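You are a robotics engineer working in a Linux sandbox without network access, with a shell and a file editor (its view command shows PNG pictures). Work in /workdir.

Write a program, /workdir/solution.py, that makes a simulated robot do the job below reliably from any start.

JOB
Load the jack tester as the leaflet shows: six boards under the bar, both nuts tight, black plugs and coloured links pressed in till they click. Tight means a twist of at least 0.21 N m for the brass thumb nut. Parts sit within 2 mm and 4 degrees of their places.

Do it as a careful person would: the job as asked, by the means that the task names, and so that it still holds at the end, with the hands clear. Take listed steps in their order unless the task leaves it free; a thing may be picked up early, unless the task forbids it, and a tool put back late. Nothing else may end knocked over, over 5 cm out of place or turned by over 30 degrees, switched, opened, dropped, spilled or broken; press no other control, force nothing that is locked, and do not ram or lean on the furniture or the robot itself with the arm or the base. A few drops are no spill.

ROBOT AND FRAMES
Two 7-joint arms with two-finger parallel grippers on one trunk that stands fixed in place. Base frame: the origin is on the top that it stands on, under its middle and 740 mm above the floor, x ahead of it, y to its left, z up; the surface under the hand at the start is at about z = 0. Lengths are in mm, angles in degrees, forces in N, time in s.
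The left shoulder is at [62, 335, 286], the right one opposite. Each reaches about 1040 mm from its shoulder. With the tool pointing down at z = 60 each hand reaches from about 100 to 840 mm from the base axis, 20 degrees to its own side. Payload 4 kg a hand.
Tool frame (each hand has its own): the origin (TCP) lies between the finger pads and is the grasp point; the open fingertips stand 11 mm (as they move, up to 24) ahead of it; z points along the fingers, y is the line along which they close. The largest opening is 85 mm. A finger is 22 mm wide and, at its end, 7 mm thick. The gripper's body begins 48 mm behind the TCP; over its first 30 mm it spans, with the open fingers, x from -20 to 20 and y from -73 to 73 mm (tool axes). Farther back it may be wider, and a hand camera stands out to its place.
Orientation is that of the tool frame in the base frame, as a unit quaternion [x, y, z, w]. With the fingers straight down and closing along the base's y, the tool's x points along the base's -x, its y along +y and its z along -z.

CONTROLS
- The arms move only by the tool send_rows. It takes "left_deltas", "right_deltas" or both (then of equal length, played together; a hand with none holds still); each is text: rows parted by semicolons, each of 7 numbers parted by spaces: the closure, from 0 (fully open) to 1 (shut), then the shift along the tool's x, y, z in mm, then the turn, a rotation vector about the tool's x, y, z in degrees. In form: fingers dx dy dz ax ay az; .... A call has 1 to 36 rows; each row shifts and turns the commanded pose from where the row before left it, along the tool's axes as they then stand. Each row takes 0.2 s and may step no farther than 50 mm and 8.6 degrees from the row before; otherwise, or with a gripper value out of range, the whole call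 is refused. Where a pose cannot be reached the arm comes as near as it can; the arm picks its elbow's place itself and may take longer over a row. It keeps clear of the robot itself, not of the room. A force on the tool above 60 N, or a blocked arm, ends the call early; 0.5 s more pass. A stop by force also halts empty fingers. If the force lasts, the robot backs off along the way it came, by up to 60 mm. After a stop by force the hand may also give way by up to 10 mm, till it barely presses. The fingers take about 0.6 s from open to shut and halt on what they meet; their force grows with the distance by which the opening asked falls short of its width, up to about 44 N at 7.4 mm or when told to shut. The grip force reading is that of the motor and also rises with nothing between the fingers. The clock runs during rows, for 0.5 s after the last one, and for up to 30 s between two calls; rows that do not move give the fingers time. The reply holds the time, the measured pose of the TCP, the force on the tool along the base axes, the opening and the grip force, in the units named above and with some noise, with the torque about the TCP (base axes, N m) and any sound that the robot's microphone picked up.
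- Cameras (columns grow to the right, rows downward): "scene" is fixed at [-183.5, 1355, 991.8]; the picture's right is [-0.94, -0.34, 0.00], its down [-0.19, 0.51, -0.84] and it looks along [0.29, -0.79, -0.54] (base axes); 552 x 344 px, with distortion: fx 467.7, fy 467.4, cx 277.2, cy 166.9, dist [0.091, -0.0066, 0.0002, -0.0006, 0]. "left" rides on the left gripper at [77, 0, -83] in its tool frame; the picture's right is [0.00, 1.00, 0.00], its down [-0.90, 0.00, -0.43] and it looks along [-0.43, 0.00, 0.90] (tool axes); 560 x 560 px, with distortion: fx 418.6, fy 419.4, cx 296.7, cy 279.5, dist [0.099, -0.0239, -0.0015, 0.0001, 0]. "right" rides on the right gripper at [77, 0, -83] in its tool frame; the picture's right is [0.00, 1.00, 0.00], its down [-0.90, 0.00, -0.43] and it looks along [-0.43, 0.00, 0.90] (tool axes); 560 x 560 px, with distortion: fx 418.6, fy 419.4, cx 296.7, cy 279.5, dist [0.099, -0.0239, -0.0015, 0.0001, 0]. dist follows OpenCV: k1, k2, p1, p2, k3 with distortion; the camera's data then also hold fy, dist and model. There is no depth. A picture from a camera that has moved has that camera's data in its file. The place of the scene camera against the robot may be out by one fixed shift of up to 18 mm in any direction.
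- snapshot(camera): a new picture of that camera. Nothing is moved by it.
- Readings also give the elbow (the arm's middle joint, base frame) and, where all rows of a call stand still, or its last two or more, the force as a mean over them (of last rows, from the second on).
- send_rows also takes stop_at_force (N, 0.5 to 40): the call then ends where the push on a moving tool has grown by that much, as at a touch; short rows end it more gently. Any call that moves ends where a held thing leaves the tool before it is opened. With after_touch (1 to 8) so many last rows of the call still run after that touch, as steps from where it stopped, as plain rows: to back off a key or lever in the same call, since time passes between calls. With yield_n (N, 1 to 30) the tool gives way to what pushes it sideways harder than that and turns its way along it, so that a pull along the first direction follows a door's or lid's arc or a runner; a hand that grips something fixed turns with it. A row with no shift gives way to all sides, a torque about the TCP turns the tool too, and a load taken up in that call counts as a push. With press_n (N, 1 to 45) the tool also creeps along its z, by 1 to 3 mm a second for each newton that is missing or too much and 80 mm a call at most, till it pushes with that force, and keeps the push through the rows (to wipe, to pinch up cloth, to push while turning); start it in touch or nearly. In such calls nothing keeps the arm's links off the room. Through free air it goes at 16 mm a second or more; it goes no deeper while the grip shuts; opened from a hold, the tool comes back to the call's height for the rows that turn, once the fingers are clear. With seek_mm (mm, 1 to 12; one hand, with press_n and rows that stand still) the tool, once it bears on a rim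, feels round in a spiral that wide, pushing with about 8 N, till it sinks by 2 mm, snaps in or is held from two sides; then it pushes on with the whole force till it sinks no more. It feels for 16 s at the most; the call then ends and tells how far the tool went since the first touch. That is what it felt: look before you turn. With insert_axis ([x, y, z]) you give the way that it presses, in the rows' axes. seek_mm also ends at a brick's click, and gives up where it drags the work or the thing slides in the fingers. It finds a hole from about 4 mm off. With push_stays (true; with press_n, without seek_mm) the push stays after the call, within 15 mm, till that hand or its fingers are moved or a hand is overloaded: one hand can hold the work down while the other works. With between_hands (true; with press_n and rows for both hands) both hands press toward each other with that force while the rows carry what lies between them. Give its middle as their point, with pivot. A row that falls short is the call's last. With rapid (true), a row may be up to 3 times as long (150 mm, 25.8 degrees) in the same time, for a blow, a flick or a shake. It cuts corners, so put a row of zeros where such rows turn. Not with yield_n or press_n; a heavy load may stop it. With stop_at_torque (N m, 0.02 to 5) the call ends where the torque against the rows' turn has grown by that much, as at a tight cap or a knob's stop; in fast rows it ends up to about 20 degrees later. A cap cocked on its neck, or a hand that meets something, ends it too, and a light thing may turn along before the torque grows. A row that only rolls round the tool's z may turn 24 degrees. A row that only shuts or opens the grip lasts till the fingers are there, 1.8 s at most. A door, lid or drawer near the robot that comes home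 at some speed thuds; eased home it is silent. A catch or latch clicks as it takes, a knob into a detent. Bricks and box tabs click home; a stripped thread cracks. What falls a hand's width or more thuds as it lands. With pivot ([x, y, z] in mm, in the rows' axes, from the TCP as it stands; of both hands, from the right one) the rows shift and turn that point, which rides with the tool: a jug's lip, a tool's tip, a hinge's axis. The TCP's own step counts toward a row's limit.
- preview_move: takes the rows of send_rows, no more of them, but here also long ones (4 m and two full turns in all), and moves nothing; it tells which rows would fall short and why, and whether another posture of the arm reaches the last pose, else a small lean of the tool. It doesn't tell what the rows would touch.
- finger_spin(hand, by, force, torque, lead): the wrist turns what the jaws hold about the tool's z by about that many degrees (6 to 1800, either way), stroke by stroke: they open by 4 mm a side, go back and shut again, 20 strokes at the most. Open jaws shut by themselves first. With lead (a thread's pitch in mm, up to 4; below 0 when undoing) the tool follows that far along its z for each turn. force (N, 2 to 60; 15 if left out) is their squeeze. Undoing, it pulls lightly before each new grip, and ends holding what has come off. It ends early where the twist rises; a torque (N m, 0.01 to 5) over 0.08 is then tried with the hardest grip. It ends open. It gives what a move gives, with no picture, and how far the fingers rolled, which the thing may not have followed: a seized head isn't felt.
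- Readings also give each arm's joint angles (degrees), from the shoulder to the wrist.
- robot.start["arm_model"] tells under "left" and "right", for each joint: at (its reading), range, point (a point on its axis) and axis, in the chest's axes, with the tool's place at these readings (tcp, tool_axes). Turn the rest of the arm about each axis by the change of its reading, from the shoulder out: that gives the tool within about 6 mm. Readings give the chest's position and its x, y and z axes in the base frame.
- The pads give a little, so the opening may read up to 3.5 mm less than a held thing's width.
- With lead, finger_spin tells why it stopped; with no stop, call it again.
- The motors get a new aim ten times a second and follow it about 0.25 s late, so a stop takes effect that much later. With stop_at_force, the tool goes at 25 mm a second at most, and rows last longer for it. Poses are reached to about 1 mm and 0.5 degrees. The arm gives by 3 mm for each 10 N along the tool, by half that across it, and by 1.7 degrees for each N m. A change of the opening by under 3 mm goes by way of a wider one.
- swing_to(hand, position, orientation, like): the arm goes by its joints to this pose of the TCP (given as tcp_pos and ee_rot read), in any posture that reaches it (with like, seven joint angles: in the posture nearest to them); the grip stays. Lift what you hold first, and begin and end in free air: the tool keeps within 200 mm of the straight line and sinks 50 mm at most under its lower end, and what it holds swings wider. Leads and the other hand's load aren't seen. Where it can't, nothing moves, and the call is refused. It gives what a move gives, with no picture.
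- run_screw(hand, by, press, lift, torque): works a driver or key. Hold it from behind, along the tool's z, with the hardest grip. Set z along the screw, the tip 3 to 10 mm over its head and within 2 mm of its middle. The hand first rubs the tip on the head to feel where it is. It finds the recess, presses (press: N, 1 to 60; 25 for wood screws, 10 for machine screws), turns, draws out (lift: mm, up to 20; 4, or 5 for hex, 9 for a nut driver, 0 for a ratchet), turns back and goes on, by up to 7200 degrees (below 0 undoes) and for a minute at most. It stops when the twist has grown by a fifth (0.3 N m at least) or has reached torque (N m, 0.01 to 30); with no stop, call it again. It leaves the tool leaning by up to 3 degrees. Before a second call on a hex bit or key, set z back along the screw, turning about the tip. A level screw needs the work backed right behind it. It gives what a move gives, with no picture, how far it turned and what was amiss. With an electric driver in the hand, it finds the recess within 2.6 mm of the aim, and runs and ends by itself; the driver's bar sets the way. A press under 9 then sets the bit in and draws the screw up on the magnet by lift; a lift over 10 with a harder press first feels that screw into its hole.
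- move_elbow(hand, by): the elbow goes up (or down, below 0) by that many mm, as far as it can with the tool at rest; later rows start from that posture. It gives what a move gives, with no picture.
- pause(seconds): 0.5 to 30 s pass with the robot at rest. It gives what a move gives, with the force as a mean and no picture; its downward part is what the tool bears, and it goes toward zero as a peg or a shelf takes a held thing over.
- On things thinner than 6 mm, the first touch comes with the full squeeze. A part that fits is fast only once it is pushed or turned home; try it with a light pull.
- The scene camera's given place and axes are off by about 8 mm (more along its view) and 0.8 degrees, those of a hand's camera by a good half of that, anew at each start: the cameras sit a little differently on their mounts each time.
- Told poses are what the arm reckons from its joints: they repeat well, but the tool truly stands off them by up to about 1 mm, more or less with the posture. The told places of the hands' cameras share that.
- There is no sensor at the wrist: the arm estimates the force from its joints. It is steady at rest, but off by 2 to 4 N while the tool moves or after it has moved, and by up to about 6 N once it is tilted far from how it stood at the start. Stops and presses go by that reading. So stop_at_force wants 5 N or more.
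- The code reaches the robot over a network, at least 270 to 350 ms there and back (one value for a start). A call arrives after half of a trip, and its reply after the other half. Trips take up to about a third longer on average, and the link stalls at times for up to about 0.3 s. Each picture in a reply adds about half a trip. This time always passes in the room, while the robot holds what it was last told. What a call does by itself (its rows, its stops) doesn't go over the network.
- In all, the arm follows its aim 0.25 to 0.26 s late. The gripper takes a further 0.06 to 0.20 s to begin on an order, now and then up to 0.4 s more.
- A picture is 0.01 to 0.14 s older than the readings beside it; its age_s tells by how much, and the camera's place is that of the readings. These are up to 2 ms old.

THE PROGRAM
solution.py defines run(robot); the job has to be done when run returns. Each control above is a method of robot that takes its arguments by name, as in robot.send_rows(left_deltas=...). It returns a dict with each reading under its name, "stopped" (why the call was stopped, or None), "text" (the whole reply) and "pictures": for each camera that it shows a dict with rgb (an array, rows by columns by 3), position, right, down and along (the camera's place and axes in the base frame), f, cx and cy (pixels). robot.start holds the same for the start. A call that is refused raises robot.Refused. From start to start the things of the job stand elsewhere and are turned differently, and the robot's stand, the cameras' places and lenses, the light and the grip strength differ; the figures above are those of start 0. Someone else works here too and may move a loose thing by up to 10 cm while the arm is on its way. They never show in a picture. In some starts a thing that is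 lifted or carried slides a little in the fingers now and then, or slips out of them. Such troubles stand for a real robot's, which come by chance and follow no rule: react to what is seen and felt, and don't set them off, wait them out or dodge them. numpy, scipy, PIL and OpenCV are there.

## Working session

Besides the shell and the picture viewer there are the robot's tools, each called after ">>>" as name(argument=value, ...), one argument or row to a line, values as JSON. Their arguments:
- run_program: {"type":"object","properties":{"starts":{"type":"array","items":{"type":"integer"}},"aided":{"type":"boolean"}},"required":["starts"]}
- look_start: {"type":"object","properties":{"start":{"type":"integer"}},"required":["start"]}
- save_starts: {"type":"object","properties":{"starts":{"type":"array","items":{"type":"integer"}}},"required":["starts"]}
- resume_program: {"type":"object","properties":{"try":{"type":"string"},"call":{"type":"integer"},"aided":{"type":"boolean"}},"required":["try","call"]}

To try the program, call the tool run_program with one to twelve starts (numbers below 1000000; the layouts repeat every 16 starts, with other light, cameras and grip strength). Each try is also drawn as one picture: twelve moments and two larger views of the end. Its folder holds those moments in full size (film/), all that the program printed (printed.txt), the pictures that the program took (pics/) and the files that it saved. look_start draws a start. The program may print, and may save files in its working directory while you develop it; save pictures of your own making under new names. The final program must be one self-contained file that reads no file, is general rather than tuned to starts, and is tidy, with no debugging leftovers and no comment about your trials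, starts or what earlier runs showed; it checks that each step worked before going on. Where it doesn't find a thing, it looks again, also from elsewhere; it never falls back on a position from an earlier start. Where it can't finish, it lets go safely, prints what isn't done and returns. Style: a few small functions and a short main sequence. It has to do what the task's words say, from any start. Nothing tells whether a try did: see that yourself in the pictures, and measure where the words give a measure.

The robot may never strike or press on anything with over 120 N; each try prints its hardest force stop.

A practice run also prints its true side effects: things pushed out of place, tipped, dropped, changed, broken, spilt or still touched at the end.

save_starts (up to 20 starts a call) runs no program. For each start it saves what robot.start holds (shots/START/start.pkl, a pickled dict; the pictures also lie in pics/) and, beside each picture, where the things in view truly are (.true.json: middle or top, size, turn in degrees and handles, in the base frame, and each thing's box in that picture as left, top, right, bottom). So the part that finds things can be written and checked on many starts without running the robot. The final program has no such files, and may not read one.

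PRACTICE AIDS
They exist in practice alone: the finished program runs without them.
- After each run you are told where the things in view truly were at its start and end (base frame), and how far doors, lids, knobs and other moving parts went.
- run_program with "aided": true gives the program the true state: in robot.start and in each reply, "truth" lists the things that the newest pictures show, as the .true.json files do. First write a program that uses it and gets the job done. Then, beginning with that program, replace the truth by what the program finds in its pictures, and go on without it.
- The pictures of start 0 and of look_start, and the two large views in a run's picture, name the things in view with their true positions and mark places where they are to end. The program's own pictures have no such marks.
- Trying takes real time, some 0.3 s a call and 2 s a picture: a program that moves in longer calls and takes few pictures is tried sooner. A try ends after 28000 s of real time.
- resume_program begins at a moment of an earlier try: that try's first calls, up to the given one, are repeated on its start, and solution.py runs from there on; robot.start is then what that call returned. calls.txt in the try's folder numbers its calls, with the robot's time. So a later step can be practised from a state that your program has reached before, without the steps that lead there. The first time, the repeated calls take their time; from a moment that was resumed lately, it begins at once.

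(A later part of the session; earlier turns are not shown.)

```bash
cd /workdir/dev; cat src/65_look.py src/70_plan.py
```

```text
# ---------------------------------------------------------------- finding things

def tester_in(view):
    """The tester's frame, roughly, if the picture shows its whole nest."""
    nest, (red, _, blue) = nest_shape(), np.moveaxis(np.log(view.rgb + np.float32(6)), -1, 0)
    for level in (0.5, 0.3, 0.15):
        for contour in cv2.findContours(np.uint8(red - blue > level), cv2.RETR_LIST, cv2.CHAIN_APPROX_SIMPLE)[0]:
            if cv2.contourArea(contour) < 2000:
                continue
            middle, size, yaw = cv2.minAreaRect(view.on_level(contour, DECK + 2)[:, :2].astype(np.float32))
            if abs(max(size) - 253) < 20 and abs(min(size) - 62) < 10:
                poses = combined(frame((*middle, 0), (yaw + 90 * (size[0] > size[1])) * Z), HALF_TURN,
                                 frame(lattice((26, 26), (-16, 16), (0, 0), 8)))
                poses = [fit(nest, pose, [view], [], (20, 20, 0.01, 0.01, 0.01, 5), reach=5) for pose in poses]
                best = max(poses, key=lambda pose: agreement(nest, pose, view, [])[0])
                borne, length, _ = agreement(nest[-6:], fit(nest, best, [view], [], (9, 9, 20, 1, 1, 2)), view, [])
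                if borne > 0.25 * length:
                    return best
    return None


def find_tester(cell):
    here = np.mean([arm.tool[1, 3] for arm in cell.arms])
    for slant, y in product((20, 40), (here, 0, 250, 500, -250, -500)):
        with suppress(Setback):
            tester = tester_in(cell.look(np.array([300, y, DECK]), 480, slant))
            if tester is not None:
                return tester
    raise Setback("the tester is not in sight")


def learn_camera(cell, arm, guess):
    """Calibrate one camera. Returns where it finds the tester, and its pictures."""
    target = carry(guess, np.array([(-10, 0, 45)]))[0]
    for slant in (30, 40, 20):
        views = []
        for _ in range(3):
            views.append(cell.look(target, 240, slant, [arm], views))
        for shift in (0 * Y, -9 * Y, 9 * Y, -7 * X, 7 * X):
            arm.mount = CAMERA
            tester = calibrate(arm, views, moved(guess, shift))
            borne, length, _ = np.sum([agreement(nest_shape(), tester, view, []) for view in views], 0)
            if borne > 0.7 * length:
                return tester, views
    raise Setback(f"the {arm.side} camera could not be calibrated")


def learn_station(cell):
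    """Find the tester, calibrate both cameras on it and map what stands round it. Returns the pictures."""
    cell.set_tester(find_tester(cell))
    views, found = [], []
    for arm in cell.arms:
        tester, own = learn_camera(cell, arm, found[0] if found else cell.tester)
        views += own
        found.append(tester)
    shift, turn = offset(np.eye(4), moved(found[0], *np.divide(offset(*found), 2)))
    cell.set_tester(frame(shift * (1, 1, 0), turn * Z))
    for arm, tester in zip(cell.arms, found):
        arm.correction = cell.tester @ inv(tester)
    cell.fit_leaflets(views)
    return views


def survey(cell, views):
    """Picture the whole work area and list the parts on it."""
    for x, y in ((130, -360), (-180, -360), (-180, -120), (110, -120), (110, 130), (-180, 130), (-160, 380), (110, 380)):
        with suppress(Setback):
            views.append(cell.look(carry(cell.tester, np.array([(x, y, 45)]))[0], 380, 20))
    cell.fit_leaflets(views)
    cell.find_parts(views[::-1])


def look_round(cell, place, distance, extent, slant=30, kinds=None):
    """Look at a place from two sides and update what is known of the parts round it. Returns the pictures."""
    views = []
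    for _ in range(2):
        views.append(cell.look(place, distance, slant, apart=views))
    cell.review(views, place, extent, kinds)
    return views


def hunting_grounds(cell, kind):
    """Places all over the bench, those near a kind's holder first, with a slant for each of three rounds."""
    holder = {BOARD: (0, 260, 0), BAR: (140, 0, 0)}.get(kind, (0, -260, 0))
    places = np.array(list(product((-270, -130, 0, 130, 250), range(-540, 541, 180), [45.0])))
    return product((30, 50, 10), carry(cell.tester, places[np.argsort(norm(places - holder, axis=1))]))


def hunt(cell, kind, grounds):
    """Search on from close by till a loose part of this kind is known, and a little longer if it was often tried in vain."""
    looks = 0
    while not cell.loose(kind) or (looks < 4 and min(map(cell.tries, cell.loose(kind))) >= 3):
        slant, place = next(grounds, (None, None))
        looks += 1
        if slant:
            with suppress(Setback):
                look_round(cell, place, 260, 140, slant, [kind])
        elif not cell.loose(kind):
            raise Setback(f"no loose {kind.name} is in sight")


def inspect(cell, part):
    """The part as a close look finds it now; if it is not where it was, it is sought round there."""
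    place, (distance, extent) = part.middle, (260, 190) if part.kind is BAR else (170, 90)
    place[2] = 10 + 100 * (1 - first_hits(place * (1, 1, 0) + 100 * Z, place[None] * (1, 1, 0), cell.supports(part)).min())
    part.score, part.evidence = 0, -np.inf
    try:
        views = look_round(cell, place, distance, extent)
    finally:
        cell.parts = [other for other in cell.parts if other is not part]
    for seat in cell.seats_under(part, (20, 80, 180)):
        cell.admit(cell.refined(part.kind, moved(seat.poses[0], np.outer((0, 5, 10), Z)), views, 3))
    near = [other for other in cell.loose(part.kind) if norm(other.middle - place) < 55 and set(views) & set(other.views)]
    if not near:
        look_round(cell, place, 300, 170, 20)
        raise Setback(f"no {part.kind.name} is where one was expected")
    return min(near, key=lambda other: norm(other.middle - place))


def watch_load(cell, arm):
    """Pictures of a held part: by its own hand's camera and, if there is room, by the other hand's from the side."""
    part, views = arm.load.part, [cell.snap(arm)]
    points = carry(part.pose, part.kind.points[::1 + len(part.kind.points) // 150])
    distance, hand = 300 if part.kind is BAR else 220, arm.silhouette()

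    def drawback(sights):
        unseen = np.array([hidden(part.middle - distance * sight, points, hand).mean() for sight in sights])
        return 8 * unseen + 5 * np.maximum(0, 0.6 - np.abs(sights @ arm.tool[:3, 1]))

    with suppress(NoWay):
        views.append(cell.look(part.middle, distance, 55, [cell.other(arm)], views, drawback))
    return [cell.anchored(view) for view in views]


def measure_load(cell, arm, views):
    """Find how the part now sits between the fingers: it may have slid or swung, or not have squared up."""
    grip, kind, cover = arm.load, arm.load.part.kind, cell.cover()
    play = 0.5 + norm(offset(np.eye(4), grip.askew)[1])
    pinch = frame((tip_reach(grip.hold.width) - 6) * Z)
    slips = list(pinch @ turned(Y, np.array([0, -7, 7, -15, 15, -28, 28])) @ inv(pinch))
    slips += list(frame([4 * X, -4 * X, 8 * X, -8 * X, 4 * Z])) + [inv(grip.askew)] * bool(play > 1)
    poses = combined(arm.tool, slips, grip.in_hand)
    slack = 0.6, 0.3, 0.6, play, 2, play + 4 * (kind is BOARD)
    found = [judged(kind, fit(kind.shape, pose, views, cover, slack, arm.tool[:3, :3], 2.5), views, cover) for pose in poses]
    best = max(found, key=lambda part: part.score + 0.16 / len(views) * (part is found[0]))
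    if best.score > 0.3:
        grip.in_hand = inv(arm.tool) @ best.pose
    return best
# ---------------------------------------------------------------- planning grips

HOVER = 70.0
MOST_LEAN = 66.0
ALL_TILTS = np.arange(-165, 181, 15)
SKEWS = list(product(range(-12, 13, 3), range(-24, 25, 12), range(-30, 31, 6)))  # shift, lean and twist of a grip


class Hold:
    """A pair of faces that a part can be gripped by.

    In each of the frames the fingers close along y and reach down to z = 0. The face is given by its
    ranges of x and z there; `share` is how much of it the pads cover in a good grip.
    """

    def __init__(self, frames, width, face, share, tilts, cost=0.0):
        tilts, face = np.array(tilts), lattice(face[0], (0, 0), face[1], 2)
        height = 11 * (np.abs(np.sin(np.radians(tilts))) + np.abs(np.cos(np.radians(tilts))))
        tools = frame(np.outer(height, Z)) @ turned(Y, 180 + tilts) @ frame((11 - tip_reach(width)) * Z)
        self.tools = combined(frames, tools)
        self.faces = np.repeat(carry(frames, np.vstack([face - width / 2 * Y, face + width / 2 * Y])), len(tilts), 0)
        self.width, self.share, self.cost = width, share, cost

    def firmness(self, tools, faces):
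        x, _, z = np.moveaxis(carry(inv(tools), faces), -1, 0)
        depth = np.minimum(11 - np.abs(x), tip_reach(self.width) - z)
        return np.minimum(1, np.mean(np.split(ramp(depth, 0.5, 3), 2, -1), -1).min(0) / self.share)


@lru_cache(maxsize=None)
def holds_of(kind):
    """Those that cost 5 or more are only good for laying the part down elsewhere."""
    sideways, endways = turned(Z, 90), turned(X, 90)
    if kind is BOARD:
        return [Hold(combined(frame((0, 8, 10.9)), ROLLS), 11, ((0, 0), (0, 7)), 0.65, [0, -15, 15, -30, 30]),
                Hold(combined(frame((0, 4, -9)), sideways, HALF_TURN), 30, ((-17, 17), (10, 10)), 0.4, ALL_TILTS, 5)]
    if kind is BAR:
        middle, ends = (frame(np.outer(places, X)) for places in ((0, -20, 20, -40, 40), (-65, 65, -90, 90, -115, 115, -135, 135)))
        across = combined(turned(X, np.array([0, 180])), frame(-6 * Z), HALF_TURN)
        return [Hold(combined(middle, across), 26, ((-20, 20), (2, 10)), 0.3, [0, -15, 15, -30, 30]),
                Hold(combined(ends, across), 26, ((-20, 20), (2, 10)), 0.3, [0, -30, 30], 5),
                Hold(combined(np.vstack([middle, ends]), HALF_TURN, endways, frame(-4 * Z), HALF_TURN), 8,
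                     ((-20, 20), (0, 17)), 0.3, [0, -30, 30], 5)]
    if kind is NUT:
        return [Hold(combined(frame(-3 * Z), ROLLS), 28, ((0, 0), (1, 10)), 0.7, ALL_TILTS),
                Hold(combined(ROLLS, endways, frame(-6 * Z), HALF_TURN), 15, ((-6, 6), (0, 12)), 0.5, [0], 5)]
    if kind is PLUG:
        return [Hold(combined(frame(-5 * Z), ROLLS), 13, ((0, 0), (-2, 24)), 0.5, ALL_TILTS),
                Hold(combined(ROLLS, endways, frame(-5 * Z), HALF_TURN), 43, ((0, 0), (5, 5)), 1, [0], 6)]
    return [Hold(HALF_TURN, 13, ((-12, 12), (0, 19)), 0.4, ALL_TILTS),
            Hold(combined(sideways, HALF_TURN), 33, ((-2, 2), (0, 19)), 0.5, ALL_TILTS, 1),
            Hold(combined(HALF_TURN, endways, frame(-5 * Z), HALF_TURN), 39, ((-8, 8), (5, 5)), 1, [0], 6)]


@dataclass(eq=False)
class Grip:
    part: Part
    cost: float
    tool: np.ndarray
    in_hand: np.ndarray  # the part's pose in the tool frame once the fingers have squared it up
    askew: np.ndarray  # how it moves in the tool frame as they do
    hold: Hold
    gap: float
    arm: Arm = None
    joints: np.ndarray = None  # the posture in which the hand hovers before it


def levelled(part):
    """The part's pose, a round one rolled about its own axis till its y axis is level."""
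    roll = np.degrees(np.arctan2(part.pose[2, 1], part.pose[2, 0])) if part.kind.round else 0
    return part.pose @ turned(Z, roll)


def skew_cost(skew):
    return np.ceil(np.abs(skew) @ (2, 1, 1) / 12)


def free_grips(part, solids, skew=(0, 0, 0), spare=1.2):
    """The grips on a part that leave the hand some room to spare, each as deep as it can be."""
    pose, grips, (shift, lean, twist) = levelled(part), [], skew
    for hold, margin in product(holds_of(part.kind), (5, 2)):
        gap = hold.width + 2 * margin + abs(twist) / 2.5 + abs(lean) / 6
        pinch = frame((tip_reach(hold.width) - 5) * Z)
        askew = pinch @ frame(turn=(lean, 0, twist)) @ inv(pinch)
        tools, faces = pose @ hold.tools @ frame(shift * X) @ askew, carry(pose, hold.faces)
        closing = frame((tip_reach(hold.width) - tip_reach(gap)) * Z)
        fine = (tools[:, 2, 2] < -0.42) & (np.abs(tools[:, 2, 1]) < 0.8)
        tools, faces = tools[fine], faces[fine]
        room = np.full(len(tools), -np.inf)
        for least_lift in (0, 0, 1.5, 2, 3, 3, 0):
            tight = (room < spare) & (hold.firmness(tools, faces) > 0.35)
            room[tight] = hand_clearance(tools[tight] @ closing, gap, solids, 4)
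            tight &= room < spare
            ups = unit(Z - tools[tight, 2, 1, None] * tools[tight, :3, 1])
            tools[tight, :3, 3] += ups * np.maximum(spare + 0.1 - room[tight], least_lift)[:, None]
        firmness = hold.firmness(tools, faces)
        fine = (room >= spare) & (firmness > 0.35)
        tools, firmness = tools[fine], firmness[fine]
        way = np.array([hand_clearance(tools @ frame(-back * Z), gap, solids, 8) for back in (6, 15, 30, 50, HOVER)])
        cost = (hold.cost + skew_cost(skew) + 3 * (1 - firmness) + (5 - margin) / 4 + (8 - way.mean(0)) / 3
                + 5 * np.abs(tools[:, 2, 1]) + 2 * (1 + tools[:, 2, 2])
                + np.maximum(0, norm(tools[:, :2, 3] - pose[:2, 3], axis=1) - 15) / 30)
        grips += [Grip(part, cost[n], tools[n], askew @ inv(tools[n]) @ part.pose, askew, hold, gap)
                  for n in np.flatnonzero(way.min(0) >= spare)]
    return grips


def best_posture(arm, starts, ends, solids, like):
    """For straight strokes: the cheapest posture at the start of each that leaves room to back off, and its cost."""
    joints, cost = arm.chain.stroke_strain(starts, ends)
    cost = cost + np.nan_to_num(norm(joints - like, axis=-1)) / 150
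    possible = np.isfinite(cost)
    postures = arm.chain.inverse(np.array([starts, ends, ends @ frame(-HOVER * Z)]))[:, possible]
    postures = np.where(np.isnan(postures), postures[0], postures)
    room = clearance(arm.chain.balls(postures), solids, Chain.RADII, 30).min(0)
    cost[possible] += np.where(room < 8, np.inf, (30 - room) / 15)
    pick = np.arange(len(cost)), cost.argmin(1)
    return joints[pick], cost[pick]


def reachable(cell, grips, solids):
    """The grips that an arm can make, the cheapest first; those like one that was tried before cost more."""
    options, tools = [], np.array([grip.tool for grip in grips]).reshape(-1, 4, 4)
    for arm in cell.arms if grips else []:
        joints, cost = best_posture(arm, tools @ frame(-HOVER * Z), tools, solids, arm.joints)
        for tried_by, tried in cell.tried_grips:
            apart, alike = norm((tools - tried)[:, :3, 3], axis=1), np.abs(tools[:, :3, 1] @ tried[:3, 1]) > 0.97
            cost += 3 * alike * (apart < 5) + (tried_by is arm) * (apart < 30)
        options += [replace(grip, cost=grip.cost + cost[n], arm=arm, joints=joints[n])
                    for n, grip in enumerate(grips) if np.isfinite(cost[n])]
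    return sorted(options, key=lambda grip: grip.cost)


def placings(grip, poses, height, lean, solids):
    """The ways to lower a part, so gripped, into one of these poses: cost, pose and the posture above it."""
    tools, gap = poses @ inv(grip.in_hand), grip.hold.width + 8
    tools = tools[angle_between(tools[:, :3, 2], -Z) < lean]
    room = np.minimum(hand_clearance(tools, gap, solids, 8), hand_clearance(tools @ frame(-30 * Z), gap, solids, 8))
    tools, room = tools[room > 0.8], room[room > 0.8]
    if not len(tools):
        return []
    joints, cost = best_posture(grip.arm, moved(tools, (height + 20) * Z), tools, solids, grip.joints)
    cost += (8 - room) / 8 + 3 * (1 + tools[:, 2, 2]) - tools[:, 2, 0]
    return [(cost[n], tools[n] @ grip.in_hand, joints[n]) for n in np.argsort(cost) if np.isfinite(cost[n])]


def seatings(grip, seat, solids):
    return placings(grip, seat.poses, seat.height, seat.lean, solids) if grip.hold.cost < 5 else []


def direct_grip(grips, seat, solids):
    """Which of these grips takes a part to its seat best, or None."""
    grips = [grip for grip in grips if grip.part.kind is seat.kind
             and angle_between((seat.poses @ inv(grip.in_hand))[:, :3, 2], -Z).min() < seat.lean]
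    best, least = None, np.inf
    for n, grip in enumerate(grips[:80]):
        if grip.cost > least or (best and n > 25):
            break
        for cost, _, _ in seatings(grip, seat, solids)[:1]:
            if grip.cost + cost < least:
                best, least = grip, grip.cost + cost
    return best


def laying(kind, in_hand):
    """How to turn a held part to lay it on the bench, and the cost of what is then left to do."""
    options, back = [], -in_hand[2, :3]
    for up, tipping, cost in kind.lays + [(back, 0, 20)]:
        if kind.round and up[2] == 0:
            up = unit(back * (1, 1, 0) + 1e-6 * X)
        lean = angle_between(up, back)
        excess = max(0, lean - MOST_LEAN + 5)
        if excess <= tipping:
            up = turned(unit(np.cross(up, back)), excess)[:3, :3] @ up
            options.append((cost + lean / 40 + excess / 10 + 3 * abs(in_hand[1, :3] @ up), upright(up)))
    return min(options, key=lambda option: option[0])


def plan_grip(cell, part, seat, skewness=0, spare=1.2):
    """The best grip on a part, askew only if it has to be, and whether it will do for seating the part."""
    solids, way, grips = cell.obstacles(part), cell.way_out(part), []
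    for level in range(skewness + 1):
        fresh = [grip for skew in SKEWS if skew_cost(skew) == level for grip in free_grips(part, solids, skew, spare)
                 if not way.any() or min(abs(grip.tool[:3, 1] @ way), -grip.tool[2, 2]) > 0.98]
        grips = sorted(grips + reachable(cell, fresh, solids), key=lambda grip: grip.cost)
        if grips and grips[0].cost < 9 + level:
            break
    direct = direct_grip(grips, seat, solids)
    if direct and direct.cost < grips[0].cost + 6:
        return direct, True
    return min(grips, key=lambda grip: grip.cost + laying(part.kind, grip.in_hand)[0], default=None), False


def layings(cell, grip, seat):
    """Placings of a held part on the bare bench: first those from which it can go straight to its seat."""
    part, second_best = grip.part, []
    solids, attitude = cell.obstacles(part), laying(part.kind, grip.in_hand)[1]
    points, radii = hand_balls(grip.hold.width + 8)
    lowest = min(carry(attitude, part.kind.points)[:, 2].min(),
                 (carry(attitude @ inv(grip.in_hand), points)[:, 2] - radii).min() - 1)
    spots = carry(cell.tester, np.array(list(product(range(-200, 261, 20), range(-560, 561, 20), [3.0]))))
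    room = clearance(spots[:, None], [solid for solid in solids if solid is not BENCH], enough=60)
    worth = room / 10 - norm(spots - grip.arm.tool[:3, 3], axis=1) / 120 - 4 * ramp(spots[:, 0], 200, 80)
    worth -= 9 * (np.abs(norm((spots - grip.arm.chain.shoulder)[:, :2], axis=1) - 500) > 230)
    for _, tried in cell.tried_grips[-4:-1]:
        worth -= 3 * (norm(spots - tried[:3, 3], axis=1) < 60)
    for _ in range(16):
        spot = spots[worth.argmax()]
        worth[norm(spots - spot, axis=1) < 70] = -np.inf
        ways = placings(grip, combined(frame((*spot[:2], -lowest)), ROLLS[::2], attitude), 25, MOST_LEAN, solids)
        ways = [way for way in ways if clearance(carry(way[1], part.kind.points) + Z, solids) > 0]
        second_best += ways[:1]
        for way in ways:
            laid = Part(part.kind, cell.flattened(Part(part.kind, way[1]), 60, 20))
            if part.kind is not seat.kind or (
                    laid.pose is not None and direct_grip(reachable(cell, free_grips(laid, solids), solids), seat, solids)):
                yield way
                break
    yield from second_best


def slide_length(points, way, walls):
    """How far a part that is close to a wall has to slide this way to get clear, or 0 if that does not help."""
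    lengths = np.arange(0, 221, 10)
    room = clearance(points + np.outer(lengths, way)[:, None], walls, enough=18)
    room[np.minimum.accumulate(room) < min(room[0], 0) - 1] = -np.inf
    return lengths[room.argmax()] * (room[0] < 8 and room.max() > room[0] + 8)


def stroke_clearance(tools, stroke, walls):
    """The room that the shut fingers have along a level stroke from each of these frames, and above it."""
    room = np.full(len(tools), 4.0)
    for share, back in product(np.linspace(0, 1, int(norm(stroke) / 15) + 2), (0, 30, HOVER)):
        free = room > 0
        room[free] = np.minimum(room[free], hand_clearance(moved(tools[free], share * stroke) @ frame(-back * Z), 0, walls, 4))
    return room


def shoves(cell, part):
    """Ways to slide a part along the bench out of a tight spot, the best first.

    Each is a cost, an arm, its posture above the start, the shut fingers' frame behind the part, and the stroke.
    """
    solids, points, options = cell.obstacles(part), carry(part.pose, part.kind.points), []
    walls = [solid for solid in solids if solid is not BENCH]
    leans = frame(np.outer((2.2, 6, 6, 6), Z), 20 * np.array([0 * X, X, -X, -Y]))
    tips = combined(frame(np.outer(range(-9, 10, 3), Y)), leans, ROLLS[::6], turned(Y, 180))
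    for heading in moved(cell.tester, part.middle * (1, 1, 0) - cell.tester[:3, 3]) @ ROLLS:
        way = heading[:3, 0]
        length = slide_length(points, way, walls)
        if length and points[:, 2].min() < 3:
            tools = heading @ frame((((points - part.middle) @ way).min() - 17) * X) @ tips @ frame(-tip_reach(0) * Z)
            stroke = (length + 15) * way
            room = stroke_clearance(tools, stroke, walls)
            cost = np.where(room > 1.2, length / 30 + np.abs(tips[:, 1, 3]) / 4 + tips[:, 2, 3] / 2 - room, np.inf)
            for arm in cell.arms if np.isfinite(cost).any() else []:
                joints, strain = best_posture(arm, tools @ frame(-HOVER * Z), moved(tools, stroke), solids, arm.joints)
                options += [(cost[n] + strain[n], arm, joints[n], tools[n], stroke) for n in np.flatnonzero(np.isfinite(cost + strain))]
    return sorted(options, key=lambda option: option[0])
```

>>> run_program(
  starts=[162,163,164,165,166,167,168,169,170,171,172,174],
)

```text
start 162: the program ran to its end; ended at 2442 s after 913 calls; force stops 0; side effects: none; picture: runs/030_start162/film.png
truly, at the start (base frame, mm): jack board middle [111.0, 213.0, 9.0], turned -1.0 degrees; jack board middle [300.0, 306.0, 15.0], turned 147.0 degrees; jack board middle [482.0, 316.0, 9.0], turned -180.0 degrees; jack board middle [483.0, 468.0, 9.0], turned 70.0 degrees; jack board middle [435.0, 382.0, 13.0], turned -26.0 degrees; jack board middle [383.0, 508.0, 9.0], turned -171.0 degrees; clamp bar middle [455.0, 95.0, 21.0], turned -90.0 degrees; brass thumb nut middle [409.0, -22.0, 8.0], turned -48.0 degrees; brass thumb nut middle [408.0, 105.0, 8.0], turned 117.0 degrees; black test plug middle [436.0, -241.0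, 6.0], turned -135.0 degrees; black test plug middle [135.0, -78.0, 7.0], turned -61.0 degrees; black test plug middle [446.0, -100.0, 7.0], turned 38.0 degrees; black test plug middle [532.0, -175.0, 7.0], turned -155.0 degrees; black test plug middle [118.0, 5.0, 7.0], turned 67.0 degrees; black test plug middle [278.0, -249.0, 6.0], turned -91.0 degrees; red link plug middle [408.0, -74.0, 7.0], turned 0.0 degrees
truly, at the end (base frame, mm): jack board middle [289.0, -5.0, 45.0], turned -89.0 degrees; jack board middle [289.0, 35.0, 45.0], turned -90.0 degrees; jack board middle [289.0, 115.0, 45.0], turned -89.0 degrees; jack board middle [289.0, 75.0, 45.0], turned -90.0 degrees; jack board middle [289.0, 155.0, 45.0], turned -90.0 degrees; jack board middle [289.0, 195.0, 45.0], turned -90.0 degrees; clamp bar middle [297.0, 95.0, 50.0], turned -90.0 degrees; brass thumb nut middle [297.0, -47.0, 62.0], turned -60.0 degrees; brass thumb nut middle [297.0, 237.0, 62.0], turned 119.0 degrees; black test plug middle [297.0, 75.0, 62.0], turned -29.0 degrees; black test plug middle [297.0, 115.0, 62.0], turned 160.0 degrees; black test plug middle [297.0, 195.0, 62.0], turned -128.0 degrees; black test plug middle [297.0, 35.0, 62.0], turned -178.0 degrees; black test plug middle [296.0, 155.0, 63.0], turned -173.0 degrees; black test plug middle [297.0, -5.0, 62.0], turned -76.0 degrees; red link plug middle [360.0, 185.0, 43.0], turned -90.0 degrees
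Trying again: the nut is too far off the hand's axis to be turned.
The tester is loaded.

start 163: the program ran to its end; ended at 2223 s after 827 calls; force stops 0; side effects: none; picture: runs/030_start163/film.png
truly, at the start (base frame, mm): jack board middle [367.0, 367.0, 9.0], turned 149.0 degrees; jack board middle [442.0, 347.0, 9.0], turned -3.0 degrees; jack board middle [282.0, 254.0, 15.0], turned 23.0 degrees; jack board middle [174.0, 150.0, 9.0], turned 161.0 degrees; jack board middle [358.0, 237.0, 15.0], turned 136.0 degrees; jack board middle [444.0, 197.0, 9.0], turned -53.0 degrees; clamp bar middle [455.0, -5.0, 21.0], turned -90.0 degrees; brass thumb nut middle [427.0, -336.0, 8.0], turned -110.0 degrees; brass thumb nut middle [459.0, -260.0, 8.0], turned 142.0 degrees; black test plug middle [511.0, -201.0, 7.0], turned -138.0 degrees; black test plug middle [127.0, -52.0, 7.0], turned 147.0 degrees; black test plug middle [134.0, -266.0, 7.0], turned 41.0 degrees; black test plug middle [263.0, -187.0, 18.0], turned 89.0 degrees; black test plug middle [368.0, -187.0, 14.0], turned -65.0 degrees; black test plug middle [202.0, -103.0, 7.0], turned -32.0 degrees; red link plug middle [75.0, -109.0, 20.0], turned -22.0 degrees
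truly, at the end (base frame, mm): jack board middle [289.0, -104.0, 45.0], turned -90.0 degrees; jack board middle [289.0, -65.0, 45.0], turned -90.0 degrees; jack board middle [289.0, 96.0, 45.0], turned -90.0 degrees; jack board middle [289.0, 56.0, 45.0], turned -90.0 degrees; jack board middle [289.0, -25.0, 45.0], turned -90.0 degrees; jack board middle [289.0, 16.0, 45.0], turned -90.0 degrees; clamp bar middle [297.0, -4.0, 50.0], turned -90.0 degrees; brass thumb nut middle [297.0, 137.0, 62.0], turned -75.0 degrees; brass thumb nut middle [297.0, -147.0, 62.0], turned 141.0 degrees; black test plug middle [297.0, -25.0, 62.0], turned -118.0 degrees; black test plug middle [297.0, 56.0, 62.0], turned -145.0 degrees; black test plug middle [297.0, 16.0, 62.0], turned 69.0 degrees; black test plug middle [297.0, -105.0, 62.0], turned 111.0 degrees; black test plug middle [297.0, 96.0, 62.0], turned 14.0 degrees; black test plug middle [297.0, -65.0, 62.0], turned 122.0 degrees; red link plug middle [360.0, 85.0, 43.0], turned 90.0 degrees
Trying again: the nut is too far off the hand's axis to be turned.
The tester is loaded.

start 164: the program ran to its end; ended at 2270 s after 857 calls; force stops 0; side effects: none; picture: runs/030_start164/film.png
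truly, at the start (base frame, mm): jack board middle [126.0, 191.0, 9.0], turned 23.0 degrees; jack board middle [252.0, 307.0, 9.0], turned -180.0 degrees; jack board middle [192.0, -4.0, 9.0], turned 115.0 degrees; jack board middle [422.0, 46.0, 12.0], turned 159.0 degrees; jack board middle [480.0, 110.0, 9.0], turned 171.0 degrees; clamp bar middle [483.0, -160.0, 12.0], turned 88.0 degrees; brass thumb nut middle [192.0, -359.0, 8.0], turned -131.0 degrees; brass thumb nut middle [443.0, -381.0, 8.0], turned -133.0 degrees; black test plug middle [209.0, -88.0, 7.0], turned -103.0 degrees; black test plug middle [296.0, -286.0, 14.0], turned -31.0 degrees; black test plug middle [442.0, -302.0, 6.0], turned -168.0 degrees; black test plug middle [130.0, -134.0, 7.0], turned -10.0 degrees; black test plug middle [544.0, -359.0, 7.0], turned -130.0 degrees; red link plug middle [166.0, -302.0, 20.0], turned 122.0 degrees; yellow link plug middle [409.0, -481.0, 15.0], turned 49.0 degrees; blue link plug middle [405.0, -220.0, 20.0], turned -59.0 degrees
truly, at the end (base frame, mm): jack board middle [289.0, -85.0, 45.0], turned -90.0 degrees; jack board middle [289.0, -205.0, 45.0], turned -90.0 degrees; jack board middle [289.0, -45.0, 45.0], turned -90.0 degrees; jack board middle [289.0, -5.0, 45.0], turned -90.0 degrees; jack board middle [289.0, -165.0, 45.0], turned -90.0 degrees; jack board middle [289.0, -125.0, 45.0], turned -90.0 degrees; clamp bar middle [297.0, -105.0, 50.0], turned 90.0 degrees; brass thumb nut middle [297.0, 37.0, 62.0], turned -122.0 degrees; brass thumb nut middle [297.0, -247.0, 62.0], turned -97.0 degrees; black test plug middle [297.0, -125.0, 62.0], turned -147.0 degrees; black test plug middle [297.0, -45.0, 62.0], turned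 -128.0 degrees; black test plug middle [297.0, -5.0, 62.0], turned -48.0 degrees; black test plug middle [297.0, -205.0, 62.0], turned -106.0 degrees; black test plug middle [297.0, -165.0, 62.0], turned 100.0 degrees; black test plug middle [297.0, -85.0, 62.0], turned -81.0 degrees; red link plug middle [360.0, -15.0, 43.0], turned 90.0 degrees
The tester is loaded.

start 165: the program ran to its end; ended at 2374 s after 910 calls; force stops 0; side effects: none; picture: runs/030_start165/film.png
truly, at the start (base frame, mm): jack board middle [380.0, 382.0, 9.0], turned 58.0 degrees; jack board middle [313.0, 182.0, 14.0], turned 9.0 degrees; jack board middle [364.0, 252.0, 15.0], turned -56.0 degrees; jack board middle [169.0, 397.0, 9.0], turned 2.0 degrees; jack board middle [476.0, 258.0, 9.0], turned 117.0 degrees; jack board middle [61.0, 182.0, 9.0], turned -141.0 degrees; clamp bar middle [455.0, -5.0, 21.0], turned -90.0 degrees; brass thumb nut middle [411.0, 53.0, 8.0], turned 94.0 degrees; brass thumb nut middle [435.0, -299.0, 8.0], turned -115.0 degrees; black test plug middle [161.0, -164.0, 7.0], turned 113.0 degrees; black test plug middle [491.0, -255.0, 7.0], turned 167.0 degrees; black test plug middle [225.0, -156.0, 7.0], turned 178.0 degrees; black test plug middle [330.0, -336.0, 7.0], turned 98.0 degrees; red link plug middle [198.0, -81.0, 20.0], turned 98.0 degrees; yellow link plug middle [325.0, -188.0, 20.0], turned -161.0 degrees; blue link plug middle [443.0, -230.0, 20.0], turned 93.0 degrees
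truly, at the end (base frame, mm): jack board middle [289.0, -25.0, 45.0], turned -90.0 degrees; jack board middle [289.0, 15.0, 45.0], turned -90.0 degrees; jack board middle [289.0, 95.0, 45.0], turned -90.0 degrees; jack board middle [289.0, -65.0, 45.0], turned -90.0 degrees; jack board middle [289.0, 55.0, 45.0], turned -90.0 degrees; jack board middle [289.0, -105.0, 45.0], turned -90.0 degrees; clamp bar middle [298.0, -5.0, 50.0], turned -90.0 degrees; brass thumb nut middle [297.0, 137.0, 62.0], turned 91.0 degrees; brass thumb nut middle [297.0, -147.0, 62.0], turned -99.0 degrees; black test plug middle [297.0, 95.0, 62.0], turned 124.0 degrees; black test plug middle [297.0, -25.0, 62.0], turned -121.0 degrees; black test plug middle [297.0, 55.0, 62.0], turned 176.0 degrees; black test plug middle [297.0, -65.0, 62.0], turned -151.0 degrees; black test plug middle [297.0, 15.0, 62.0], turned 80.0 degrees; black test plug middle [298.0, -105.0, 62.0], turned 42.0 degrees; red link plug middle [360.0, 85.0, 43.0], turned 90.0 degrees
Trying again: the board did not go in.
Trying again: the fingers did not get the board.
Trying again: no board is where one was expected.
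The tester is loaded.

start 166: the program ran to its end; ended at 2443 s after 917 calls; force stops 0; side effects: none; picture: runs/030_start166/film.png
truly, at the start (base frame, mm): jack board middle [386.0, 369.0, 9.0], turned -6.0 degrees; jack board middle [303.0, 253.0, 15.0], turned -47.0 degrees; jack board middle [295.0, 356.0, 9.0], turned 29.0 degrees; jack board middle [86.0, 205.0, 9.0], turned 25.0 degrees; jack board middle [480.0, 223.0, 9.0], turned 153.0 degrees; jack board middle [473.0, 294.0, 9.0], turned 141.0 degrees; clamp bar middle [455.0, -5.0, 21.0], turned -90.0 degrees; brass thumb nut middle [205.0, -119.0, 8.0], turned -37.0 degrees; brass thumb nut middle [175.0, -316.0, 8.0], turned 176.0 degrees; black test plug middle [186.0, -399.0, 7.0], turned 96.0 degrees; black test plug middle [238.0, -190.0, 7.0], turned 91.0 degrees; black test plug middle [160.0, 68.0, 7.0], turned -111.0 degrees; black test plug middle [156.0, -269.0, 7.0], turned -110.0 degrees; black test plug middle [362.0, -336.0, 7.0], turned 96.0 degrees; black test plug middle [399.0, -134.0, 7.0], turned 167.0 degrees; red link plug middle [441.0, -246.0, 7.0], turned -150.0 degrees
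truly, at the end (base frame, mm): jack board middle [289.0, -25.0, 45.0], turned -90.0 degrees; jack board middle [289.0, 95.0, 45.0], turned -90.0 degrees; jack board middle [289.0, -105.0, 45.0], turned -90.0 degrees; jack board middle [289.0, -65.0, 45.0], turned -89.0 degrees; jack board middle [289.0, 55.0, 45.0], turned -90.0 degrees; jack board middle [289.0, 15.0, 45.0], turned -90.0 degrees; clamp bar middle [297.0, -5.0, 50.0], turned -90.0 degrees; brass thumb nut middle [297.0, 137.0, 62.0], turned -24.0 degrees; brass thumb nut middle [297.0, -147.0, 62.0], turned 140.0 degrees; black test plug middle [297.0, 95.0, 62.0], turned -131.0 degrees; black test plug middle [297.0, -105.0, 62.0], turned 88.0 degrees; black test plug middle [297.0, 55.0, 63.0], turned -130.0 degrees; black test plug middle [297.0, 15.0, 62.0], turned 180.0 degrees; black test plug middle [297.0, -25.0, 62.0], turned 47.0 degrees; black test plug middle [297.0, -65.0, 62.0], turned -118.0 degrees; red link plug middle [360.0, 85.0, 43.0], turned -90.0 degrees
The tester is loaded.

start 167: the program ran to its end; ended at 2218 s after 853 calls; force stops 0; side effects: none; picture: runs/030_start167/film.png
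truly, at the start (base frame, mm): jack board middle [376.0, 328.0, 13.0], turned -174.0 degrees; jack board middle [138.0, 103.0, 9.0], turned 173.0 degrees; jack board middle [153.0, 257.0, 9.0], turned 75.0 degrees; jack board middle [478.0, 269.0, 9.0], turned -160.0 degrees; jack board middle [408.0, 146.0, 9.0], turned -171.0 degrees; jack board middle [272.0, 203.0, 15.0], turned -143.0 degrees; clamp bar middle [455.0, -5.0, 21.0], turned -90.0 degrees; brass thumb nut middle [210.0, -202.0, 11.0], turned 175.0 degrees; brass thumb nut middle [180.0, -336.0, 8.0], turned 38.0 degrees; black test plug middle [496.0, -71.0, 7.0], turned 148.0 degrees; black test plug middle [131.0, -100.0, 7.0], turned -97.0 degrees; black test plug middle [500.0, -298.0, 7.0], turned -50.0 degrees; black test plug middle [383.0, -186.0, 7.0], turned -117.0 degrees; black test plug middle [161.0, 30.0, 7.0], turned -109.0 degrees; black test plug middle [121.0, -231.0, 7.0], turned 111.0 degrees; red link plug middle [266.0, -356.0, 20.0], turned 117.0 degrees
truly, at the end (base frame, mm): jack board middle [289.0, -65.0, 45.0], turned -90.0 degrees; jack board middle [289.0, -25.0, 45.0], turned -90.0 degrees; jack board middle [289.0, -105.0, 45.0], turned -90.0 degrees; jack board middle [289.0, 55.0, 45.0], turned -90.0 degrees; jack board middle [289.0, 15.0, 45.0], turned -89.0 degrees; jack board middle [289.0, 95.0, 45.0], turned -90.0 degrees; clamp bar middle [297.0, -5.0, 50.0], turned -90.0 degrees; brass thumb nut middle [297.0, 137.0, 62.0], turned -75.0 degrees; brass thumb nut middle [297.0, -147.0, 62.0], turned 50.0 degrees; black test plug middle [297.0, -65.0, 62.0], turned 176.0 degrees; black test plug middle [297.0, 15.0, 62.0], turned 141.0 degrees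; black test plug middle [297.0, 55.0, 62.0], turned -133.0 degrees; black test plug middle [297.0, -105.0, 62.0], turned 157.0 degrees; black test plug middle [297.0, -25.0, 62.0], turned -123.0 degrees; black test plug middle [297.0, 95.0, 62.0], turned 178.0 degrees; red link plug middle [360.0, 85.0, 43.0], turned -90.0 degrees
The tester is loaded.

start 168: the program ran to its end; ended at 2424 s after 944 calls; force stops 0; side effects: none; picture: runs/030_start168/film.png
truly, at the start (base frame, mm): jack board middle [211.0, -21.0, 9.0], turned 61.0 degrees; jack board middle [327.0, 144.0, 15.0], turned 179.0 degrees; jack board middle [242.0, 229.0, 13.0], turned 55.0 degrees; jack board middle [475.0, 151.0, 9.0], turned 24.0 degrees; clamp bar middle [455.0, -105.0, 21.0], turned -90.0 degrees; brass thumb nut middle [434.0, -411.0, 8.0], turned 61.0 degrees; brass thumb nut middle [202.0, -407.0, 8.0], turned 166.0 degrees; black test plug middle [215.0, -183.0, 7.0], turned -88.0 degrees; black test plug middle [161.0, -356.0, 7.0], turned -117.0 degrees; black test plug middle [517.0, -391.0, 7.0], turned 3.0 degrees; black test plug middle [277.0, -290.0, 6.0], turned 103.0 degrees; black test plug middle [348.0, -440.0, 7.0], turned 69.0 degrees; black test plug middle [279.0, -457.0, 7.0], turned -107.0 degrees; red link plug middle [444.0, -307.0, 7.0], turned -42.0 degrees; yellow link plug middle [210.0, -489.0, 20.0], turned 34.0 degrees; blue link plug middle [499.0, -177.0, 20.0], turned 122.0 degrees
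truly, at the end (base frame, mm): jack board middle [289.0, -85.0, 45.0], turned -90.0 degrees; jack board middle [289.0, -5.0, 45.0], turned -90.0 degrees; jack board middle [289.0, -205.0, 45.0], turned -90.0 degrees; jack board middle [289.0, -165.0, 45.0], turned -90.0 degrees; jack board middle [289.0, -125.0, 45.0], turned -90.0 degrees; jack board middle [289.0, -45.0, 45.0], turned -90.0 degrees; clamp bar middle [297.0, -106.0, 50.0], turned -90.0 degrees; brass thumb nut middle [297.0, 37.0, 62.0], turned 105.0 degrees; black test plug middle [297.0, -45.0, 62.0], turned -85.0 degrees; black test plug middle [297.0, -85.0, 62.0], turned 98.0 degrees; black test plug middle [297.0, -5.0, 62.0], turned -142.0 degrees; black test plug middle [297.0, -125.0, 62.0], turned 157.0 degrees; black test plug middle [297.0, -165.0, 62.0], turned -167.0 degrees; black test plug middle [297.0, -205.0, 62.0], turned -37.0 degrees; red link plug middle [360.0, -15.0, 43.0], turned -90.0 degrees; yellow link plug middle [360.0, -105.0, 43.0], turned 90.0 degrees
Trying again: the nut slipped out of the fingers.
Trying again: the nut slipped out of the fingers.
The tester is loaded.

start 169: the program ran to its end; ended at 2548 s after 967 calls; force stops 0; side effects: none; picture: runs/030_start169/film.png
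truly, at the start (base frame, mm): jack board middle [292.0, 206.0, 15.0], turned 66.0 degrees; jack board middle [190.0, 293.0, 9.0], turned -65.0 degrees; jack board middle [165.0, -90.0, 9.0], turned 100.0 degrees; jack board middle [100.0, 37.0, 9.0], turned 57.0 degrees; jack board middle [116.0, 167.0, 9.0], turned -179.0 degrees; jack board middle [386.0, 223.0, 14.0], turned -150.0 degrees; clamp bar middle [463.0, 110.0, 15.0], turned 94.0 degrees; brass thumb nut middle [195.0, -143.0, 8.0], turned -85.0 degrees; brass thumb nut middle [456.0, -195.0, 13.0], turned -107.0 degrees; black test plug middle [376.0, -286.0, 18.0], turned 107.0 degrees; black test plug middle [540.0, -366.0, 7.0], turned -11.0 degrees; black test plug middle [584.0, -399.0, 7.0], turned 10.0 degrees; black test plug middle [478.0, -426.0, 7.0], turned 82.0 degrees; red link plug middle [150.0, -231.0, 20.0], turned -55.0 degrees; yellow link plug middle [198.0, -347.0, 7.0], turned 146.0 degrees; blue link plug middle [451.0, -283.0, 20.0], turned 82.0 degrees
truly, at the end (base frame, mm): jack board middle [289.0, -5.0, 45.0], turned -90.0 degrees; jack board middle [289.0, -205.0, 45.0], turned -89.0 degrees; jack board middle [289.0, -125.0, 45.0], turned -90.0 degrees; jack board middle [289.0, -165.0, 45.0], turned -89.0 degrees; jack board middle [289.0, -45.0, 45.0], turned -90.0 degrees; jack board middle [289.0, -85.0, 45.0], turned -90.0 degrees; clamp bar middle [297.0, -105.0, 50.0], turned 90.0 degrees; brass thumb nut middle [297.0, -247.0, 62.0], turned -116.0 degrees; brass thumb nut middle [297.0, 37.0, 62.0], turned -78.0 degrees; black test plug middle [297.0, -85.0, 62.0], turned 86.0 degrees; black test plug middle [297.0, -45.0, 62.0], turned -115.0 degrees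; black test plug middle [297.0, -5.0, 62.0], turned -125.0 degrees; black test plug middle [297.0, -205.0, 62.0], turned -176.0 degrees; black test plug middle [297.0, -165.0, 62.0], turned -140.0 degrees; black test plug middle [297.0, -125.0, 62.0], turned -154.0 degrees; red link plug middle [360.0, -15.0, 43.0], turned 90.0 degrees
Trying again: the nut does not come free.
Trying again: the nut slipped out of the fingers.
Trying again: the nut did not go in.
Trying again: the nut is too far off the hand's axis to be turned.
The tester is loaded.

start 170: the program ran to its end; ended at 2173 s after 800 calls; force stops 0; side effects: none; picture: runs/030_start170/film.png
truly, at the start (base frame, mm): jack board middle [413.0, 405.0, 9.0], turned -52.0 degrees; jack board middle [228.0, 347.0, 9.0], turned -102.0 degrees; jack board middle [187.0, 23.0, 9.0], turned 130.0 degrees; jack board middle [511.0, 234.0, 9.0], turned -81.0 degrees; jack board middle [168.0, 107.0, 9.0], turned -19.0 degrees; clamp bar middle [455.0, -5.0, 21.0], turned -90.0 degrees; brass thumb nut middle [434.0, -357.0, 8.0], turned 34.0 degrees; brass thumb nut middle [295.0, -238.0, 25.0], turned -82.0 degrees; black test plug middle [255.0, -348.0, 6.0], turned -179.0 degrees; black test plug middle [186.0, -80.0, 7.0], turned -75.0 degrees; black test plug middle [354.0, -363.0, 6.0], turned 95.0 degrees; black test plug middle [185.0, -138.0, 7.0], turned 98.0 degrees; black test plug middle [348.0, -186.0, 18.0], turned 137.0 degrees; black test plug middle [217.0, -282.0, 24.0], turned 175.0 degrees; yellow link plug middle [436.0, -236.0, 20.0], turned -19.0 degrees; blue link plug middle [124.0, -119.0, 20.0], turned -100.0 degrees
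truly, at the end (base frame, mm): jack board middle [289.0, 95.0, 45.0], turned -90.0 degrees; jack board middle [289.0, -105.0, 45.0], turned -90.0 degrees; jack board middle [289.0, 55.0, 45.0], turned -90.0 degrees; jack board middle [289.0, -65.0, 45.0], turned -90.0 degrees; jack board middle [289.0, 15.0, 45.0], turned -90.0 degrees; jack board middle [289.0, -25.0, 45.0], turned -90.0 degrees; clamp bar middle [297.0, -5.0, 50.0], turned -90.0 degrees; brass thumb nut middle [297.0, -147.0, 62.0], turned 61.0 degrees; brass thumb nut middle [297.0, 137.0, 62.0], turned -77.0 degrees; black test plug middle [297.0, -25.0, 62.0], turned -17.0 degrees; black test plug middle [297.0, 55.0, 62.0], turned 165.0 degrees; black test plug middle [297.0, -105.0, 62.0], turned 5.0 degrees; black test plug middle [297.0, 15.0, 62.0], turned 105.0 degrees; black test plug middle [297.0, -65.0, 62.0], turned 108.0 degrees; black test plug middle [297.0, 95.0, 62.0], turned 165.0 degrees; red link plug middle [360.0, 85.0, 43.0], turned -90.0 degrees
The tester is loaded.

start 171: the program ran to its end; ended at 2533 s after 889 calls; force stops 0; side effects: none; picture: runs/030_start171/film.png
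truly, at the start (base frame, mm): jack board middle [401.0, 620.0, 14.0], turned -72.0 degrees; jack board middle [329.0, 486.0, 14.0], turned -92.0 degrees; jack board middle [325.0, 697.0, 9.0], turned 152.0 degrees; jack board middle [182.0, 363.0, 9.0], turned 140.0 degrees; jack board middle [90.0, 646.0, 9.0], turned -130.0 degrees; clamp bar middle [485.0, 133.0, 7.0], turned -89.0 degrees; brass thumb nut middle [442.0, -60.0, 8.0], turned -80.0 degrees; brass thumb nut middle [175.0, -16.0, 8.0], turned -135.0 degrees; black test plug middle [225.0, 189.0, 7.0], turned -159.0 degrees; black test plug middle [260.0, -3.0, 25.0], turned 80.0 degrees; black test plug middle [278.0, 115.0, 7.0], turned 112.0 degrees; black test plug middle [104.0, 13.0, 7.0], turned 15.0 degrees; black test plug middle [442.0, 126.0, 6.0], turned 51.0 degrees; black test plug middle [414.0, 258.0, 8.0], turned 56.0 degrees; red link plug middle [194.0, 61.0, 7.0], turned 108.0 degrees; yellow link plug middle [155.0, 191.0, 20.0], turned -140.0 degrees
truly, at the end (base frame, mm): jack board middle [289.0, 275.0, 45.0], turned -89.0 degrees; jack board middle [289.0, 315.0, 45.0], turned -90.0 degrees; jack board middle [289.0, 395.0, 45.0], turned -90.0 degrees; jack board middle [289.0, 235.0, 45.0], turned -90.0 degrees; jack board middle [289.0, 355.0, 45.0], turned -90.0 degrees; jack board middle [289.0, 195.0, 45.0], turned -90.0 degrees; clamp bar middle [296.0, 294.0, 50.0], turned -90.0 degrees; brass thumb nut middle [297.0, 437.0, 62.0], turned -40.0 degrees; brass thumb nut middle [297.0, 153.0, 62.0], turned -161.0 degrees; black test plug middle [297.0, 195.0, 62.0], turned 107.0 degrees; black test plug middle [297.0, 395.0, 62.0], turned 164.0 degrees; black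 test plug middle [297.0, 235.0, 62.0], turned -176.0 degrees; black test plug middle [297.0, 315.0, 62.0], turned -135.0 degrees; black test plug middle [297.0, 275.0, 62.0], turned 111.0 degrees; black test plug middle [297.0, 355.0, 62.0], turned 152.0 degrees; red link plug middle [360.0, 385.0, 43.0], turned -90.0 degrees
The tester is loaded.

start 172: the program ran to its end; ended at 2134 s after 935 calls; force stops 0; side effects: none; picture: runs/030_start172/film.png
truly, at the start (base frame, mm): jack board middle [225.0, 93.0, 15.0], turned 105.0 degrees; jack board middle [108.0, 193.0, 9.0], turned -8.0 degrees; jack board middle [122.0, 58.0, 9.0], turned 33.0 degrees; jack board middle [25.0, -142.0, 9.0], turned -145.0 degrees; jack board middle [134.0, -56.0, 9.0], turned 33.0 degrees; jack board middle [439.0, 66.0, 9.0], turned -152.0 degrees; clamp bar middle [405.0, -155.0, 21.0], turned -90.0 degrees; brass thumb nut middle [149.0, -375.0, 8.0], turned -106.0 degrees; brass thumb nut middle [447.0, -114.0, 8.0], turned 13.0 degrees; black test plug middle [402.0, -404.0, 7.0], turned 137.0 degrees; black test plug middle [143.0, -142.0, 7.0], turned 139.0 degrees; black test plug middle [437.0, -474.0, 7.0], turned -6.0 degrees; black test plug middle [443.0, -155.0, 7.0], turned -170.0 degrees; black test plug middle [-21.0, -316.0, 7.0], turned -148.0 degrees; red link plug middle [415.0, -351.0, 20.0], turned -53.0 degrees; yellow link plug middle [164.0, -189.0, 20.0], turned -170.0 degrees
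truly, at the end (base frame, mm): jack board middle [239.0, -55.0, 45.0], turned -89.0 degrees; jack board middle [239.0, -255.0, 45.0], turned -89.0 degrees; jack board middle [239.0, -95.0, 45.0], turned -89.0 degrees; jack board middle [239.0, -135.0, 45.0], turned -90.0 degrees; jack board middle [239.0, -175.0, 45.0], turned -90.0 degrees; jack board middle [239.0, -215.0, 45.0], turned -90.0 degrees; clamp bar middle [247.0, -154.0, 50.0], turned -90.0 degrees; brass thumb nut middle [247.0, -297.0, 69.0], turned -113.0 degrees; brass thumb nut middle [247.0, -13.0, 62.0], turned -24.0 degrees; black test plug middle [402.0, -404.0, 7.0], turned 137.0 degrees; black test plug middle [143.0, -142.0, 7.0], turned 139.0 degrees; black test plug middle [437.0, -474.0, 7.0], turned -6.0 degrees; black test plug middle [443.0, -155.0, 7.0], turned -170.0 degrees; black test plug middle [-21.0, -316.0, 7.0], turned -148.0 degrees; black test plug middle [92.0, -530.0, 7.0], turned -19.0 degrees; red link plug middle [415.0, -351.0, 20.0], turned -53.0 degrees
Trying again: no board is where one was expected.
Trying again: the left arm was stopped: stopped in row 3 (left hand): the arm was blocked; the commanded pose is now the measured one.
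Trying again: no nut is where one was expected.
Not done, because no loose nut is in sight: nut, plug, plug, plug, plug, plug, plug, blue link, yellow link, red link

start 174: the program ran to its end; ended at 2434 s after 1050 calls; force stops 0; side effects: none; picture: runs/030_start174/film.png
truly, at the start (base frame, mm): jack board middle [172.0, 901.0, 9.0], turned 77.0 degrees; jack board middle [127.0, 660.0, 9.0], turned -70.0 degrees; jack board middle [438.0, 887.0, 9.0], turned -175.0 degrees; jack board middle [141.0, 725.0, 9.0], turned 116.0 degrees; jack board middle [464.0, 734.0, 9.0], turned -1.0 degrees; jack board middle [295.0, 750.0, 15.0], turned -14.0 degrees; clamp bar middle [455.0, 495.0, 21.0], turned -90.0 degrees; brass thumb nut middle [267.0, 159.0, 8.0], turned -113.0 degrees; black test plug middle [165.0, 559.0, 7.0], turned 84.0 degrees; black test plug middle [63.0, 223.0, 7.0], turned -38.0 degrees; black test plug middle [462.0, 251.0, 7.0], turned -62.0 degrees; black test plug middle [382.0, 318.0, 7.0], turned 97.0 degrees; black test plug middle [443.0, 122.0, 7.0], turned -63.0 degrees; black test plug middle [320.0, 197.0, 25.0], turned -100.0 degrees; yellow link plug middle [128.0, 251.0, 20.0], turned -103.0 degrees; blue link plug middle [404.0, 488.0, 20.0], turned 63.0 degrees
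truly, at the end (base frame, mm): jack board middle [289.0, 435.0, 45.0], turned -90.0 degrees; jack board middle [289.0, 395.0, 45.0], turned -90.0 degrees; clamp bar middle [298.0, 495.0, 50.0], turned -90.0 degrees; brass thumb nut middle [297.0, 353.0, 69.0], turned -128.0 degrees; black test plug middle [165.0, 559.0, 7.0], turned 84.0 degrees; black test plug middle [63.0, 223.0, 7.0], turned -38.0 degrees; black test plug middle [462.0, 251.0, 7.0], turned -62.0 degrees; black test plug middle [382.0, 318.0, 7.0], turned 97.0 degrees; black test plug middle [443.0, 122.0, 7.0], turned -63.0 degrees; black test plug middle [320.0, 197.0, 25.0], turned -100.0 degrees; yellow link plug middle [128.0, 251.0, 20.0], turned -103.0 degrees; blue link plug middle [404.0, 488.0, 20.0], turned 63.0 degrees; blue drive gear middle [270.0, -365.0, 31.0], turned -90.0 degrees; green idler gear middle [355.0, -352.0, 19.0], turned -90.0 degrees
Trying again: the nut does not come free.
Trying again: the nut does not come free.
Trying again: the nut does not come free.
Trying again: the nut does not come free.
Trying again: the nut does not come free.
Trying again: the nut does not come free.
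Trying again: the nut does not come free.
Trying again: the nut does not come free.
Trying again: the nut slipped out of the fingers.
Trying again: the nut slipped out of the fingers.
Trying again: the nut slipped out of the fingers.
Trying again: no nut is where one was expected.
Not done, because no loose nut is in sight: nut, plug, plug, plug, plug, plug, plug, blue link, yellow link, red link
```

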